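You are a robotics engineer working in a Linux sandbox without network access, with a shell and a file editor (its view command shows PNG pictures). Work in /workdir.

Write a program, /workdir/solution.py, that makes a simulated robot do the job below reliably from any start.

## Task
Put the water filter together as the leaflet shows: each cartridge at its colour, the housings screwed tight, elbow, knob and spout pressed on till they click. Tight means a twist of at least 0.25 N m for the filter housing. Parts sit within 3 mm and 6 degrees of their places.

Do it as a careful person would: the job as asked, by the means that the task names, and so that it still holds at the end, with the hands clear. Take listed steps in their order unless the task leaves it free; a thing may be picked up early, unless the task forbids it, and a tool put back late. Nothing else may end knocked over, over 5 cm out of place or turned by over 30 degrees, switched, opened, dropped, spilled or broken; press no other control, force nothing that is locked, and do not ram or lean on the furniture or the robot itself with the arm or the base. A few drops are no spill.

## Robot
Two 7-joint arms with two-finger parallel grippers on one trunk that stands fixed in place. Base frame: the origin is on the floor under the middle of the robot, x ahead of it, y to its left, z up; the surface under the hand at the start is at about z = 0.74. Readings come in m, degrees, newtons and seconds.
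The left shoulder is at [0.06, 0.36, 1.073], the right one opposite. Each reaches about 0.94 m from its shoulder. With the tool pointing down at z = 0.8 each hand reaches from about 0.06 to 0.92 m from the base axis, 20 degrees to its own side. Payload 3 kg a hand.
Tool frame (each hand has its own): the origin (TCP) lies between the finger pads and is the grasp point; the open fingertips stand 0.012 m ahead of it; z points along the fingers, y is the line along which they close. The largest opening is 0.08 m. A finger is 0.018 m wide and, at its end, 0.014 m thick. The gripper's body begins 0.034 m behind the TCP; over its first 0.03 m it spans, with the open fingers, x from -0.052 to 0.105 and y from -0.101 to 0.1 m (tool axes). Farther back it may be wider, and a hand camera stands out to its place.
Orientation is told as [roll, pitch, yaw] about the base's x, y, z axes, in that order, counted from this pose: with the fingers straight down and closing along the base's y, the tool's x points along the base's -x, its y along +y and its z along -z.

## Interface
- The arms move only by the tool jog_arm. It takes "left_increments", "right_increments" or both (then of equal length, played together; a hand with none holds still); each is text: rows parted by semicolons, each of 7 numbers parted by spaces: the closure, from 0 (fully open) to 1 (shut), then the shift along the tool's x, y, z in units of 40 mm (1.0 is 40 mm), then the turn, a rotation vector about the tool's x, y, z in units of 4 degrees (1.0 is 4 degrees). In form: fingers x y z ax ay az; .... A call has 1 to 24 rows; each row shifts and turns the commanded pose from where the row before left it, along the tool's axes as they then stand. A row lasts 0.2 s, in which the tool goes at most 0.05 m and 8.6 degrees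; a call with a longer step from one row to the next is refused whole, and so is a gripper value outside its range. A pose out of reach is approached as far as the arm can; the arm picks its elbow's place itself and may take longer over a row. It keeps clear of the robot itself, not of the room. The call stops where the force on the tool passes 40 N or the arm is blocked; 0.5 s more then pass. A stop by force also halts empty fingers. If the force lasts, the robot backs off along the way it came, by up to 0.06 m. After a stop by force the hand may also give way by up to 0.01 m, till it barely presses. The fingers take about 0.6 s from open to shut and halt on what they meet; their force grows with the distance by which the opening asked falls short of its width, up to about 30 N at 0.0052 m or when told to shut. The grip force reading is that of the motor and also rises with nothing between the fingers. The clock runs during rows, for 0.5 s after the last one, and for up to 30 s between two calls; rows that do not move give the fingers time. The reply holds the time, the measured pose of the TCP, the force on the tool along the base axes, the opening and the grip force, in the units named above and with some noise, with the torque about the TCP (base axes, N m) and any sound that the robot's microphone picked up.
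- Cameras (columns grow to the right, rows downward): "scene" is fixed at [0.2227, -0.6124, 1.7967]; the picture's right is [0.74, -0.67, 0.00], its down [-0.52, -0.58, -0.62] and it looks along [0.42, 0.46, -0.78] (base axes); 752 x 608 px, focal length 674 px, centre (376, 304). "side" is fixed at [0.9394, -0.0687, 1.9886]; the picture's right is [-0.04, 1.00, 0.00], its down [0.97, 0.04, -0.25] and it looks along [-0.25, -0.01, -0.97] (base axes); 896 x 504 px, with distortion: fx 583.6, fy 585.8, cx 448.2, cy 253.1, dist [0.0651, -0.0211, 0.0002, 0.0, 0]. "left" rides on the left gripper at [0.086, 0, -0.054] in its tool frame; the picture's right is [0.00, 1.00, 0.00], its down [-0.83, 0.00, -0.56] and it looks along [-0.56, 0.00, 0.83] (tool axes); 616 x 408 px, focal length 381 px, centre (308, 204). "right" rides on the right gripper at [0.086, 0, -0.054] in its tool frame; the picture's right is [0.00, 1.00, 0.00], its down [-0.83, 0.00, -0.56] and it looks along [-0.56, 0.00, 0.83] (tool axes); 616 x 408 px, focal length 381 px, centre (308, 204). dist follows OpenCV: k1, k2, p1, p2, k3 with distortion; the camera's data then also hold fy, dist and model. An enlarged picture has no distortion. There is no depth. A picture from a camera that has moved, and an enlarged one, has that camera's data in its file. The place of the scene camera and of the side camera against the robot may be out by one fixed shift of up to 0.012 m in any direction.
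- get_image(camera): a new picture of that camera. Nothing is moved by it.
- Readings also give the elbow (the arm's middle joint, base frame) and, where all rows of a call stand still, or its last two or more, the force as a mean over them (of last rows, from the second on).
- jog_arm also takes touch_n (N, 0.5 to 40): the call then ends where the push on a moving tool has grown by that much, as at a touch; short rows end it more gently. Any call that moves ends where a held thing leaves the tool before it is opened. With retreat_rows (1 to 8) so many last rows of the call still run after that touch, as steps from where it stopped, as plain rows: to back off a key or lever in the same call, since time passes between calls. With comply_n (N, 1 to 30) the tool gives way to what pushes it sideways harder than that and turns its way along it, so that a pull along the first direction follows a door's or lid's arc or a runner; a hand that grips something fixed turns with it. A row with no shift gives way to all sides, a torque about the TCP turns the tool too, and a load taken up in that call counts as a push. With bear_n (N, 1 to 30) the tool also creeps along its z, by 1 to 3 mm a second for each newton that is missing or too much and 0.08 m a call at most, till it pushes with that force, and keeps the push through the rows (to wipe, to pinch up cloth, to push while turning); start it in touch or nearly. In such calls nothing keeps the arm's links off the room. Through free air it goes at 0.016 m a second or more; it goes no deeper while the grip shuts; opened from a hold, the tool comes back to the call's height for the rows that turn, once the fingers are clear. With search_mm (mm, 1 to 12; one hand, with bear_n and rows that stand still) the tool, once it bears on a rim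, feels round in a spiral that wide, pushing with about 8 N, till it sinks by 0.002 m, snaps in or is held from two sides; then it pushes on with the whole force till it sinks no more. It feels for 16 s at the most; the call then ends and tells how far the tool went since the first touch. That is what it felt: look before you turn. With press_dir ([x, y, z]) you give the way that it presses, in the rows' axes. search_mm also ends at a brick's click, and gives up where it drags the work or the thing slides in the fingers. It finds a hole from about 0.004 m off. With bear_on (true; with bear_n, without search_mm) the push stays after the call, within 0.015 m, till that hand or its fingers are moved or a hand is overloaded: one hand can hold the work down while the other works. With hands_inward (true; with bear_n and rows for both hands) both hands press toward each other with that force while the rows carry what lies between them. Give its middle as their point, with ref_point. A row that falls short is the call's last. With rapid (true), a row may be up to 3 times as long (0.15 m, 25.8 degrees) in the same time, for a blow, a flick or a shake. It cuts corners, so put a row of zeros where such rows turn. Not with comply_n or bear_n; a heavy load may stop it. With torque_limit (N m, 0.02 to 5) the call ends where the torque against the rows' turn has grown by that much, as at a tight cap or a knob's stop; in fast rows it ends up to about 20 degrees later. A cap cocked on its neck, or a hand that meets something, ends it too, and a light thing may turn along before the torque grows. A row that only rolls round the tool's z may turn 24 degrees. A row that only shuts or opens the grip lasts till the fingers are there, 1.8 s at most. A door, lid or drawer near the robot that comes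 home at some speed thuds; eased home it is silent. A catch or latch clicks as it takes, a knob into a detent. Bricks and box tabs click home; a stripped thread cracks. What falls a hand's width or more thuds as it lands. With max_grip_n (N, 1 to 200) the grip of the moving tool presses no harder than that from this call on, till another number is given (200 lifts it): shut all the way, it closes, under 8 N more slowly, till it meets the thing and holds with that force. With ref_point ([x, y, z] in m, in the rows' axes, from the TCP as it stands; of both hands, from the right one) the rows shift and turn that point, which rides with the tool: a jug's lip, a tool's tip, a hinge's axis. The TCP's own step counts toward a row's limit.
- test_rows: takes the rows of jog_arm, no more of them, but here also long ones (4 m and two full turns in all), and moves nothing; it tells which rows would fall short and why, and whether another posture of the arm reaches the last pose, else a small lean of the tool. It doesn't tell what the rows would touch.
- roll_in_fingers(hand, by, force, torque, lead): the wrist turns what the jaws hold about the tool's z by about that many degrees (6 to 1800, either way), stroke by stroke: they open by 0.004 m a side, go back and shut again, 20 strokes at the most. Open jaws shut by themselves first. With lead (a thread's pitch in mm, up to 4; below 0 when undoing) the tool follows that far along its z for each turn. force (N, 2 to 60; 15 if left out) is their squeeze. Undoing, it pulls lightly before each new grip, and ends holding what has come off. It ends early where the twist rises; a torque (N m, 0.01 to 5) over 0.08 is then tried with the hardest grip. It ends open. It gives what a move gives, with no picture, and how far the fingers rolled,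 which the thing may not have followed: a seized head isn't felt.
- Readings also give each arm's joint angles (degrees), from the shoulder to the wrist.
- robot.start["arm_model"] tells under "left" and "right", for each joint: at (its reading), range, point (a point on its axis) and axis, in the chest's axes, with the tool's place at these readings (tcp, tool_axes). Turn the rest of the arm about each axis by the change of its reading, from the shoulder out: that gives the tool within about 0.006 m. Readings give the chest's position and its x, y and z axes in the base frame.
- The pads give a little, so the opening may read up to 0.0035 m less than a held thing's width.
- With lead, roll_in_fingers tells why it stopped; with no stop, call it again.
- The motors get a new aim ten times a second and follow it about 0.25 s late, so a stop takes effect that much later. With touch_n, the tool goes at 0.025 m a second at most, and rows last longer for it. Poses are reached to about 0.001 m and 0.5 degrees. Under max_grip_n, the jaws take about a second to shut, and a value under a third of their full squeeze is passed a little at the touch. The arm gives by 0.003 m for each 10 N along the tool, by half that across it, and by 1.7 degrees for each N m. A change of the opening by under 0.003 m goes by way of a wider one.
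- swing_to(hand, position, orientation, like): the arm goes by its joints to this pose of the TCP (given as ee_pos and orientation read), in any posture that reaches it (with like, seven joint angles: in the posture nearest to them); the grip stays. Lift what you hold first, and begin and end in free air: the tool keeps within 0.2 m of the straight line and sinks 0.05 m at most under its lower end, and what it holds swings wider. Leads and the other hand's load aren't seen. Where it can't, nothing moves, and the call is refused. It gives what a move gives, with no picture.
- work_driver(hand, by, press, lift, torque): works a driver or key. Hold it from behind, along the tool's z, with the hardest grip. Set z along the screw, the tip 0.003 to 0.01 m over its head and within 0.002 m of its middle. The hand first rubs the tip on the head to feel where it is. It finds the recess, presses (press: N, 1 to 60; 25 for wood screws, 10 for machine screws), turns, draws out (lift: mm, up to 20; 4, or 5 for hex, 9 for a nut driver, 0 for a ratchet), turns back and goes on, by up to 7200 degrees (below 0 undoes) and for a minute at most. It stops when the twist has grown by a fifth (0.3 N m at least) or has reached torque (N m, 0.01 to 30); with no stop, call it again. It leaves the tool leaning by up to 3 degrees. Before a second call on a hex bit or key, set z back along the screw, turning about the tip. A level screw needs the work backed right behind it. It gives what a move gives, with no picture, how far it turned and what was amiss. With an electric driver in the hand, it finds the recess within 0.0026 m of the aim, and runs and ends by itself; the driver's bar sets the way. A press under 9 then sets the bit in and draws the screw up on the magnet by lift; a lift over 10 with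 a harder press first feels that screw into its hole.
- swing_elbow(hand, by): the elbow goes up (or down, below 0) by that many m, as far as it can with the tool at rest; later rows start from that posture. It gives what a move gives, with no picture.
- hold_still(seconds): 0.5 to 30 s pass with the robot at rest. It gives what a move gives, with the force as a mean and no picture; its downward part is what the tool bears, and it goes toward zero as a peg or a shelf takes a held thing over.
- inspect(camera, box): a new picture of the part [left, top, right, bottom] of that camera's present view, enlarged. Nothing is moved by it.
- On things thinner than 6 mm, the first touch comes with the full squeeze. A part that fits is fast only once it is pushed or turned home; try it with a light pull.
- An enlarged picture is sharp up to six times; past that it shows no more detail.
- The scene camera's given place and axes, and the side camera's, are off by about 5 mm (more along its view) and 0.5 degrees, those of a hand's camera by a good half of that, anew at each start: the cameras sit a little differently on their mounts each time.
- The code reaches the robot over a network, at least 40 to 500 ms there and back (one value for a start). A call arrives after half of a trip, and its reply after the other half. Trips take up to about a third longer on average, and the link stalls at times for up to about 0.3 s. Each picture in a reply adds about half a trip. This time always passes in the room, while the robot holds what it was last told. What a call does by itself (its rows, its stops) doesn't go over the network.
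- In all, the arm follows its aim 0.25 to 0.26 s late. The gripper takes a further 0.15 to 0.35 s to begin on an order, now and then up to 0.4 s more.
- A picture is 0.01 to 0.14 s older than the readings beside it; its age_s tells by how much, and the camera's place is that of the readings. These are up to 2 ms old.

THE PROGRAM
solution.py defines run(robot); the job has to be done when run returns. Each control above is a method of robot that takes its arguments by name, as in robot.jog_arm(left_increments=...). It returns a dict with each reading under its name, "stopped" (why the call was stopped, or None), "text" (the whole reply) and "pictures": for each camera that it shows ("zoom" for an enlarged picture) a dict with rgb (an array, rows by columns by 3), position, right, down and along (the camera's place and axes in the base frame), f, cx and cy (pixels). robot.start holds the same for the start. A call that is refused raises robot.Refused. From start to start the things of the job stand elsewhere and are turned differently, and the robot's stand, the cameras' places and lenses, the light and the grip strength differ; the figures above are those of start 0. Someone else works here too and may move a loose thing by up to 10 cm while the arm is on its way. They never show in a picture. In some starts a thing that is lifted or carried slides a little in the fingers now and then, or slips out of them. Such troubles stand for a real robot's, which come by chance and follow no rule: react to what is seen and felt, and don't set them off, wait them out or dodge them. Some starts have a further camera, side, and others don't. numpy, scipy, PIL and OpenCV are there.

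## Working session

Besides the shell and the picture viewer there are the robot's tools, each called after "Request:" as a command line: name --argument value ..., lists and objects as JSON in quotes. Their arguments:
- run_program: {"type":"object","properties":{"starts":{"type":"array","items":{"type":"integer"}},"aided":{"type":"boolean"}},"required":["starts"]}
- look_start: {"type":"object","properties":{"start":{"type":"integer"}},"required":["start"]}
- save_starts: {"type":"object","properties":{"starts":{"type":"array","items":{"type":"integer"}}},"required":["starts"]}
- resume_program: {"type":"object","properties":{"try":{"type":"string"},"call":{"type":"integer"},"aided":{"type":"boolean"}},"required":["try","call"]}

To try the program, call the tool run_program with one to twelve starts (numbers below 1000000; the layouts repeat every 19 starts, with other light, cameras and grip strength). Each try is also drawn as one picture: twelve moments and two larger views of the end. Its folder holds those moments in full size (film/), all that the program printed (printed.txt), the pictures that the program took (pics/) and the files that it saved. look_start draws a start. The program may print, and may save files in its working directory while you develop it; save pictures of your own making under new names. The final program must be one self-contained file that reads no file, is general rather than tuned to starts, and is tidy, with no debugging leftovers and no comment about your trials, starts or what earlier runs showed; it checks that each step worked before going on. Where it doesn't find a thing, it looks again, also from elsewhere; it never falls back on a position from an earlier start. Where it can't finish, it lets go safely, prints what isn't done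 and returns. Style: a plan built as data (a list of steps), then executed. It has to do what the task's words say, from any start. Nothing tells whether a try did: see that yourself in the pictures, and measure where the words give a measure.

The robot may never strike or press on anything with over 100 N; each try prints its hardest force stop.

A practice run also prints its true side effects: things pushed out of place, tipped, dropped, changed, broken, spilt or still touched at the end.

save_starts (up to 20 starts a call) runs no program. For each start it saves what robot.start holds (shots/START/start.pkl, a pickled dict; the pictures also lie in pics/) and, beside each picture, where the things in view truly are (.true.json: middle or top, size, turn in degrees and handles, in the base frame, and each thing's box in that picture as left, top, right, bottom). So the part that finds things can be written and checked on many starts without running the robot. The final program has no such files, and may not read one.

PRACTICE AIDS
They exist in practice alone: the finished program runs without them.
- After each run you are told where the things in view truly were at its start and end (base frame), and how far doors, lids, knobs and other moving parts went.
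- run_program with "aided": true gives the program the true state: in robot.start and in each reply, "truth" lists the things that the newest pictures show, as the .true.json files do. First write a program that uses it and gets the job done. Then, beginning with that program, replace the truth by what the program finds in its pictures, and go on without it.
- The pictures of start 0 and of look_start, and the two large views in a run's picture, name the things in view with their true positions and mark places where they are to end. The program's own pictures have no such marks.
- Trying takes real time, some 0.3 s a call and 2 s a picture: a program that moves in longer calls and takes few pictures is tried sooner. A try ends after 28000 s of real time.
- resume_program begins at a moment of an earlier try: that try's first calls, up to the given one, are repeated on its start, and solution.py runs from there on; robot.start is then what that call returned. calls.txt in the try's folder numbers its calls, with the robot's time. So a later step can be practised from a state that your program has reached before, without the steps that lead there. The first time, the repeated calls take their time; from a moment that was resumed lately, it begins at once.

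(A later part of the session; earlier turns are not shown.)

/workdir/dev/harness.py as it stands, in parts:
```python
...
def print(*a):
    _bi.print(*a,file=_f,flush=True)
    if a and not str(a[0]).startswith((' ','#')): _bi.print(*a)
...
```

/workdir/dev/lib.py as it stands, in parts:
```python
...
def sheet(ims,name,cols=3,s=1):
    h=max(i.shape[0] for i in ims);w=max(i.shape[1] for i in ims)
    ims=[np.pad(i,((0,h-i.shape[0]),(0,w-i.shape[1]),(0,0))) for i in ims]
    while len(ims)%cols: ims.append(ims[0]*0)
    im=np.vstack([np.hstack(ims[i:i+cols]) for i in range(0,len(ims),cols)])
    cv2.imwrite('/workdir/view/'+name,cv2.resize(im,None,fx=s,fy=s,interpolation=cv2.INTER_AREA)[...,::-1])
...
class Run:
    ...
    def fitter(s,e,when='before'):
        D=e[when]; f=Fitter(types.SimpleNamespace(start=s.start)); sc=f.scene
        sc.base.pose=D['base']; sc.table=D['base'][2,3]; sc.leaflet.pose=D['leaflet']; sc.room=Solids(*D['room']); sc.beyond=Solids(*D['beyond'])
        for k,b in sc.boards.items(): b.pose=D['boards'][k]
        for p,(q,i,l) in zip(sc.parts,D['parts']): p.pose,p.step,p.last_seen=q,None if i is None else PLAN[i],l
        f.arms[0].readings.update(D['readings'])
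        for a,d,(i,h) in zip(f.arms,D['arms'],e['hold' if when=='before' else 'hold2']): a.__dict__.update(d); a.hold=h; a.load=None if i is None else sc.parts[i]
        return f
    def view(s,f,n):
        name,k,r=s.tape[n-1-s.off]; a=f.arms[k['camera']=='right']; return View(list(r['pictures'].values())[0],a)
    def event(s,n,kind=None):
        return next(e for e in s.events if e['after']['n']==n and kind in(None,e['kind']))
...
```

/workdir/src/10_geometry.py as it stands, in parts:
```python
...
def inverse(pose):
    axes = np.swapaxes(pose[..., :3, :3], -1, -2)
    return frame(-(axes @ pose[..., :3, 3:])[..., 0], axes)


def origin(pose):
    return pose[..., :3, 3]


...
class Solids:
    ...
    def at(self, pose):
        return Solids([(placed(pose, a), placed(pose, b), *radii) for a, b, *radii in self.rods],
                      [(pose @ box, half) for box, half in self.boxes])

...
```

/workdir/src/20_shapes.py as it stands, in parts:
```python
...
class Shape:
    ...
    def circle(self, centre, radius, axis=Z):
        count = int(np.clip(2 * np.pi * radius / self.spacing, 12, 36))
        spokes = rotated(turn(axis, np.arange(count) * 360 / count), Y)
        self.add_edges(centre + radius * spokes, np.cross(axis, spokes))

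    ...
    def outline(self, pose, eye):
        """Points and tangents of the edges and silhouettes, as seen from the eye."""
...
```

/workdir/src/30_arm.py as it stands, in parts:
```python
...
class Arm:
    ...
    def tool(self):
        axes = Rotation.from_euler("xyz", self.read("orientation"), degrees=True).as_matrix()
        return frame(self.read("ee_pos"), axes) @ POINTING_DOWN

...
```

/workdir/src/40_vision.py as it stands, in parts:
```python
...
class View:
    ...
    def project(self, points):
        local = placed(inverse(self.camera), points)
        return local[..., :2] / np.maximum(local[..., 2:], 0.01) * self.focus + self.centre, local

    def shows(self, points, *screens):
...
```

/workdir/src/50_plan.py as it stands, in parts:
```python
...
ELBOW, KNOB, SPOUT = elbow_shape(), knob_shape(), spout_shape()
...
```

View /workdir/view/a.png

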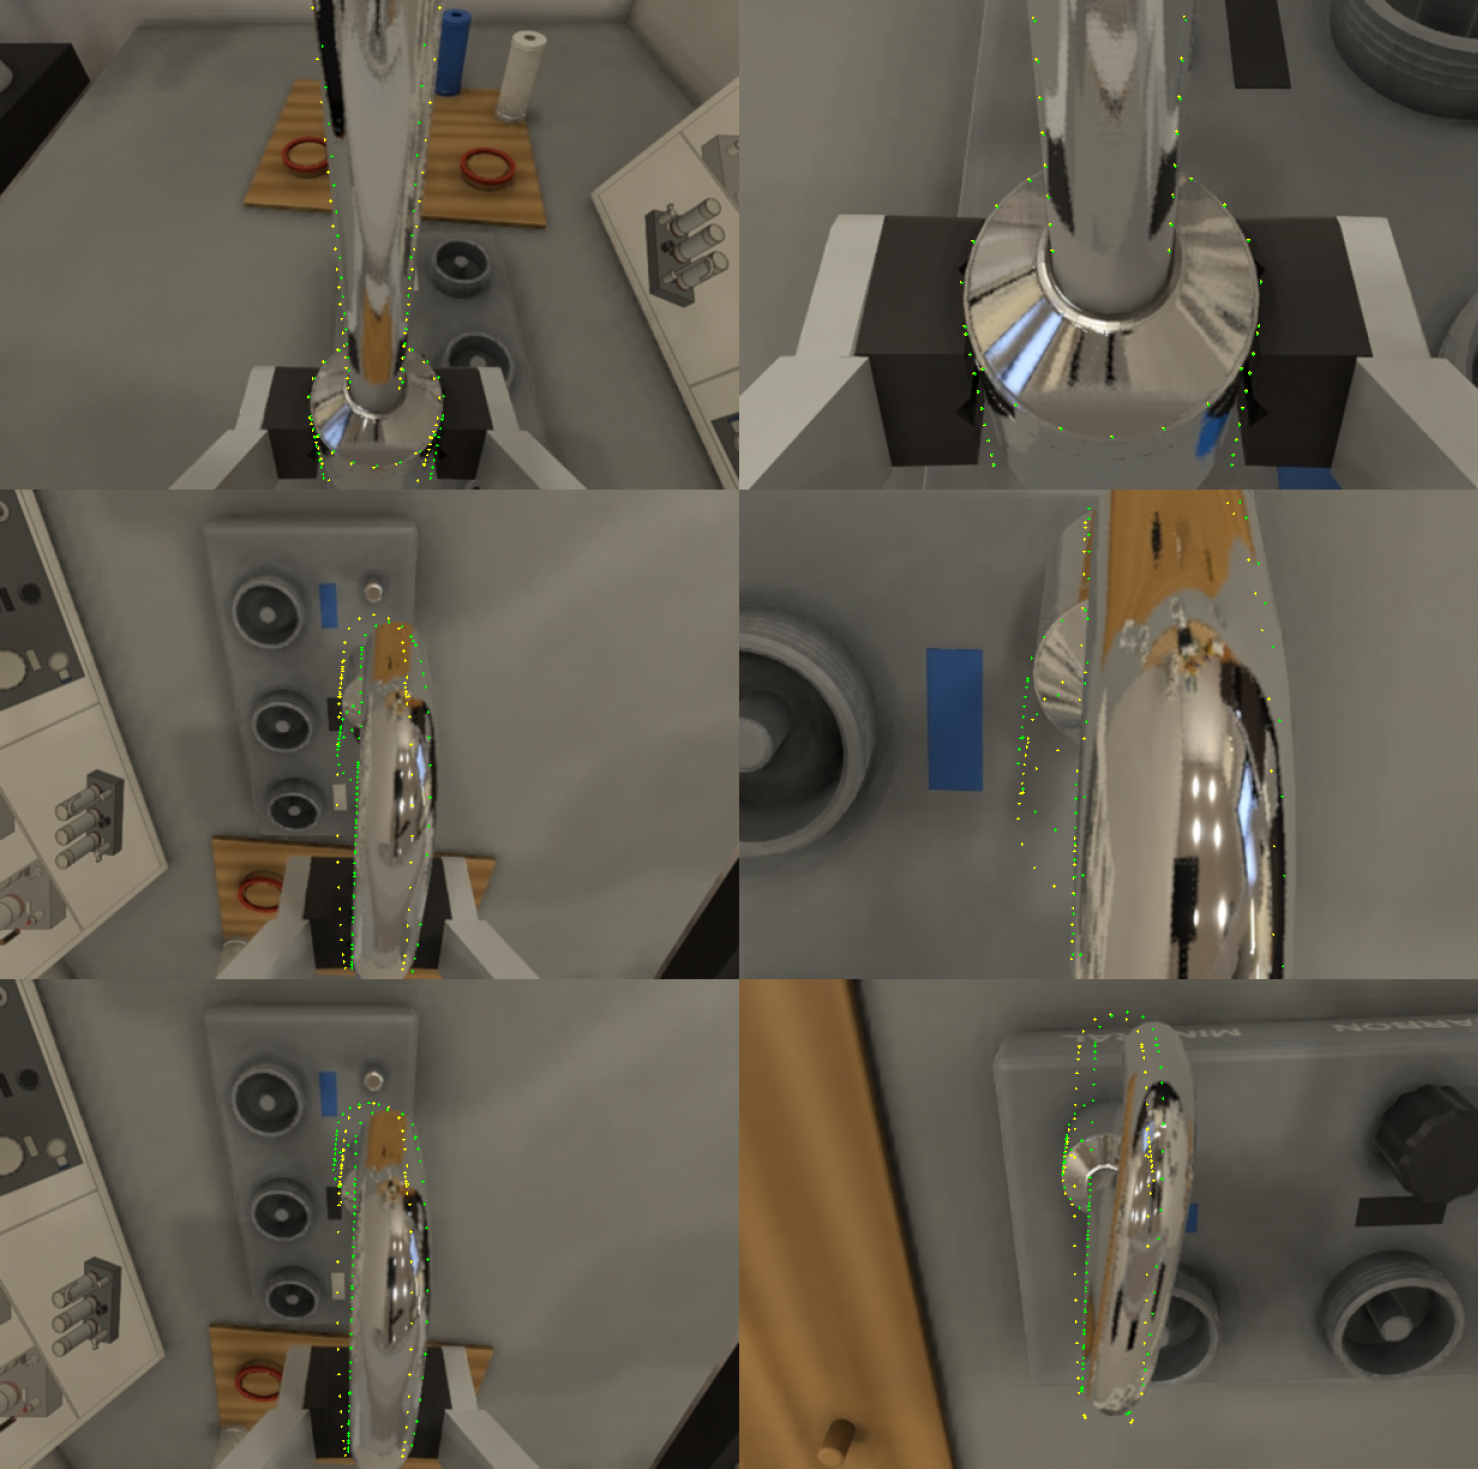

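```bash
cd /workdir/dev; cat > /tmp/v.py <<'E'
import sys; sys.path.insert(0,'/workdir/dev')
from lib import *
ims=[]
for run,n in (('020_start4',163),('020_start3',163)):
    R=Run(run); e=R.event(n,'see_load'); f0,f1=R.fitter(e),R.fitter(e,'after'); v=R.view(f1,n)
    for f,col in(f0,(255,255,0)),(f1,(0,255,0)):
        a=f.arms[1]; im=cv2.resize(np.clip(v.rgb,0,255).astype('u1'),None,fx=2,fy=2,interpolation=cv2.INTER_CUBIC)
        pose=v.tool@a.hold; P,_=SPOUT.outline(pose,origin(v.camera)); ok=v.shows(P,SPOUT.opaque.at(pose))
        for u in (v.project(P[ok])[0]+.5)*2-.5: cv2.circle(im,(int(u[0]),int(u[1])),2,(255,0,0),-1)
        ims.append(im[:,440:800]); print(origin(inverse(pose)@v.camera)*1e3, origin(inverse(a.hold))*1e3)
sheet(ims,'a.png',cols=4)
E
OMP_NUM_THREADS=1 python /tmp/v.py
```

```text
[  0.3  36.8 118.2] [ 0.   3.4 19.3]
[ -0.1  45.  111.5] [ 0.7  1.2 16.7]
[  1.5  36.1 118.8] [ 0.   3.7 19.1]
[  1.8  45.2 112.8] [-1.1  3.  16.9]
```

View /workdir/view/a.png

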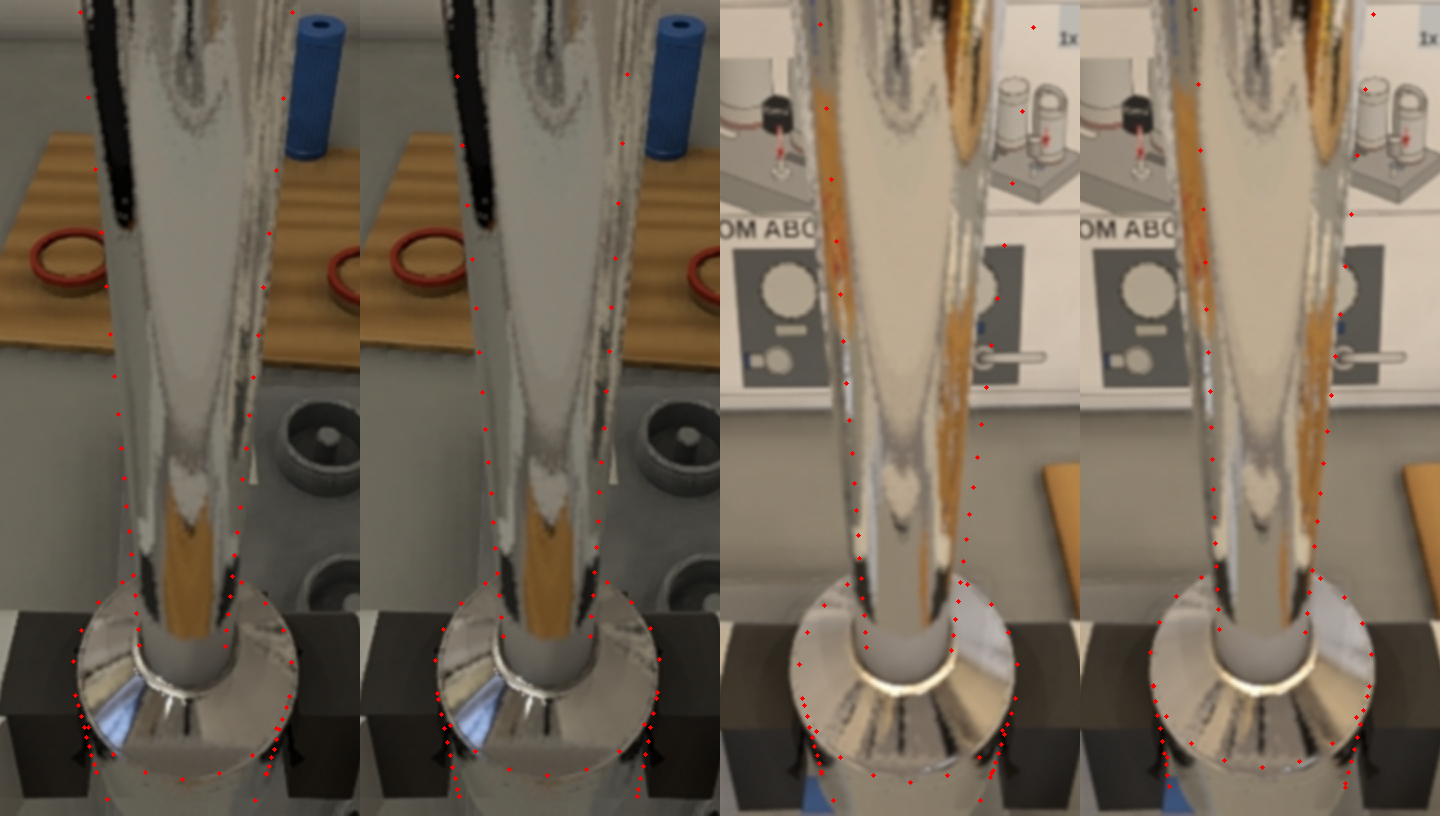

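```bash
cd /workdir; for s in 8 1 10 5; do echo == $s; dev/sm 020_start$s 12 | head -22; done; echo == 16; dev/sm 020_start16 10 | head; grep "# found spout" runs/020_start{8,1,10}/log.txt
```

```text
== 8
260 STEP 12 spout clicked onto its post at call 260 real 817s cpu 78s
260 LEG spout [799.9 -102.1 819.1] tilt 0 -> home right p4 a0 t0 r178/90 c0.8
266 watch spout [775. -101.2 748.5] err [24.4 23. -1.9] tilt 0.0/0
268 spout clicke..nto its post: reaching: r1 TOUCH
272 LEG spout [799.4 -103. 819.1] tilt 0 -> home left p4 a20 t20 r-4/-90 c1.3
278 watch spout [774.6 -101.6 748.6] err [24. 22.2 -2. ] tilt 0.1/0
280 spout clicke..nto its post: reaching: r1 TOUCH
284 LEG spout [799. -103.8 819. ] tilt 0 -> home right p4 a0 t0 r-5/-90 c1.5
290 watch spout [774.4 -102.7 748.6] err [24.8 25.8 -1.9] tilt 0.0/3
292 spout clicke..nto its post: reaching: r1 TOUCH
292 CRASH RuntimeError: harness limit
292 
292 END real 887s cpu 83s pics 69
== 1
119 STEP 12 spout clicked onto its post at call 119 real 522s cpu 58s
119 LEG spout [781.1 -308.8 752.1] tilt 90 -> [530.5 24.4 752.3] right p6 a-90 t2 r49/90 c16.3
126 watch spout [849.6 -337.1 751.8] err [1.7 -2.4 -1.5] tilt 90.4/90
131 spout clicke..nto its post: the fingers closed to 0.035 m on the spout
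135 LEG spout [780.7 -308.4 751.5] tilt 90 -> [492.6 67.1 752.4] right p5 a-90 t30 r-132/-45 c16.7
142 watch spout [852.1 -338.9 751.9] err [2.3 -2. -0.9] tilt 88.9/90
147 spout clicke..nto its post: the fingers closed to 0.000 m on the spout
151 LEG spout [783.3 -310. 752.1] tilt 89 -> [492.6 67.1 752.3] right p6 a-90 t23 r48/135 c16.7
158 watch spout [854.8 -341.5 752.6] err [-8. -0.4 -1.5] tilt 90.2/90
163 spout clicke..nto its post: the fingers closed to 0.000 m on the spout
167 LEG spout [787. -310.4 751.5] tilt 90 -> [530.5 24.4 752.3] right p6 a-90 t2 r46/90 c17.8
170 spout clicke..nto its post: things have been moved
176 LEG spout [803.9 -315.6 750.2] tilt 90 -> [492.6 67.1 752.4] right p6 a-90 t21 r57/135 c16.4
182 watch spout [876.5 -333.1 752.2] err [2.3 -0.6 -3.1] tilt 90.2/90
187 spout clicke..nto its post: the fingers closed to 0.000 m on the spout
187 CRASH RuntimeError: harness limit
187 
187 END real 666s cpu 75s pics 51
== 10
169 STEP 12 spout clicked onto its post at call 169 real 682s cpu 66s
169 LEG spout [812.1 -211.5 757.1] tilt 92 -> [487. 107.3 753.4] right p5 a-90 t3 r174/-135 c16.7
176 watch spout [824.9 -283.7 749.1] err [-1.8 -1. -1.8] tilt 91.3/95
182 spout clicke..nto its post: the fingers closed to 0.035 m on the spout
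186 LEG spout [814.2 -210. 754.2] tilt 91 -> [490.5 163.5 753. ] right p6 a-90 t14 r-10/90 c18.1
193 watch spout [826.9 -288.1 756.4] err [-1.5 -3.7 0.2] tilt 95.1/95
199 spout clicke..nto its post: the fingers closed to 0.000 m on the spout
203 LEG spout [813.5 -214.7 756.2] tilt 95 -> [453.1 206.6 753.1] right p5 a-90 t26 r173/-45 c22.8
206 spout clicke..nto its post: things have been moved
212 LEG spout [830.9 -204.9 755. ] tilt 95 -> [486.6 106.9 753.1] right p6 a-90 t8 r-5/45 c16.8
218 watch spout [848.2 -277.8 756. ] err [-0.9 -3.5 1.5] tilt 94.9/95
223 spout clicke..nto its post: the fingers closed to 0.000 m on the spout
223 CRASH RuntimeError: harness limit
223 
223 END real 791s cpu 78s pics 58
== 5
119 STEP 12 spout clicked onto its post at call 119 real 486s cpu 57s
119 LEG spout [855.9 -123.1 752.6] tilt 94 -> [570.5 44.4 753.5] right p3 a-90 t4 r23/0 c17.8
126 watch spout [912.3 -73.3 757.6] err [3.9 1.2 -0.5] tilt 94.7/95
136 load spout dtool [-0. 0.2 0.5] [0.2 0.5 -0.2] sup 0.60 err [2.4 -1. -1.3] tilt 89.4/91
146 watch spout [572.6 43.2 754.3] err [4. -0.5 -1.5] tilt 93.5/94
146 carried spout None
146 LEG spout [502. 19.5 748.5] tilt 94 -> seat left p0 a-75 t19 r-1/-160 c10.3
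153 watch spout [571.1 43. 755.7] err [2.5 -0.3 -0.8] tilt 93.9/94
162 load spout dtool [1.1 -0.3 -3.4] [-0.1 -5.4 0.3] sup 0.73 err [4.1 1.1 -1. ] tilt 5.6/1
162 base False [0. 0. 0.] 0.14 sup 0.02 err [-0.6 1.7 17.3] tilt 0.0/0
167 spout clicke..nto its post: the base is not to be seen
171 load spout dtool [-0.2 0.3 0.1] [-0. 0.1 -0.4] sup 0.78 err [1. -0.3 -4.4] tilt 91.7/87
184 LEG spout [481.6 219.9 750.6] tilt 94 -> seat right p0 a-75 t19 r0/-180 c10.1
191 watch spout [552.1 244.7 755.2] err [2.9 -1.1 0.4] tilt 93.8/94
198 w 0.0002 [r5 the held thing left the tool
198 spout clicke..nto its post: the spout slipped out
221 LEG spout [500.9 222.8 752.3] tilt 95 -> seat left p0 a-75 t21 r16/-160 c10.4
227 watch spout [561.5 266.2 755.3] err [2.7 0.1 3. ] tilt 93.1/94
237 load spout dtool [0.8 -0. -3.7] [0. -6.3 -0. ] sup 0.69 err [1. 0.8 -0. ] tilt 6.4/1
237 base False [0. 0. 0.] 0.14 sup 0.02 err [-0.6 1.7 17.3] tilt 0.0/0
242 spout clicke..nto its post: the base is not to be seen
246 load spout dtool [-0.4 -0.1 0.2] [-0.1 0.2 0.2] sup 0.74 err [0.8 0.6 -1.5] tilt 91.8/87
== 16
46 STEP 10 elbow clicked onto the inlet at call 46 real 303s cpu 48s
46 LEG elbow [612.5 -413.7 770.1] tilt 0 -> home right p0 a10 t10 r66/-60 c2.5
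52 watch elbow [619.6 -409.3 748.6] err [-94.9 25. 1.1] tilt 0.0/180
57 elbow clicke..to the inlet: the fingers closed to 0.000 m on the elbow
61 LEG elbow [613.1 -414. 770.1] tilt 0 -> home right p0 a-20 t20 r-125/110 c2.7
64 elbow clicke..to the inlet: things have been moved
70 LEG elbow [703. -435. 773.1] tilt 1 -> home right p0 a-30 t31 r-135/110 c1.1
72 elbow clicke..to the inlet: things have been moved
138 elbow clicke..to the inlet: no elbow is to be seen
197 elbow clicke..to the inlet: no elbow is to be seen
runs/020_start8/log.txt:# found spout [ 799.9 -102.1  819.1]
runs/020_start1/log.txt:# found spout [ 781.1 -308.8  752.1]
runs/020_start10/log.txt:# found spout [ 812.1 -211.5  757.1]
```

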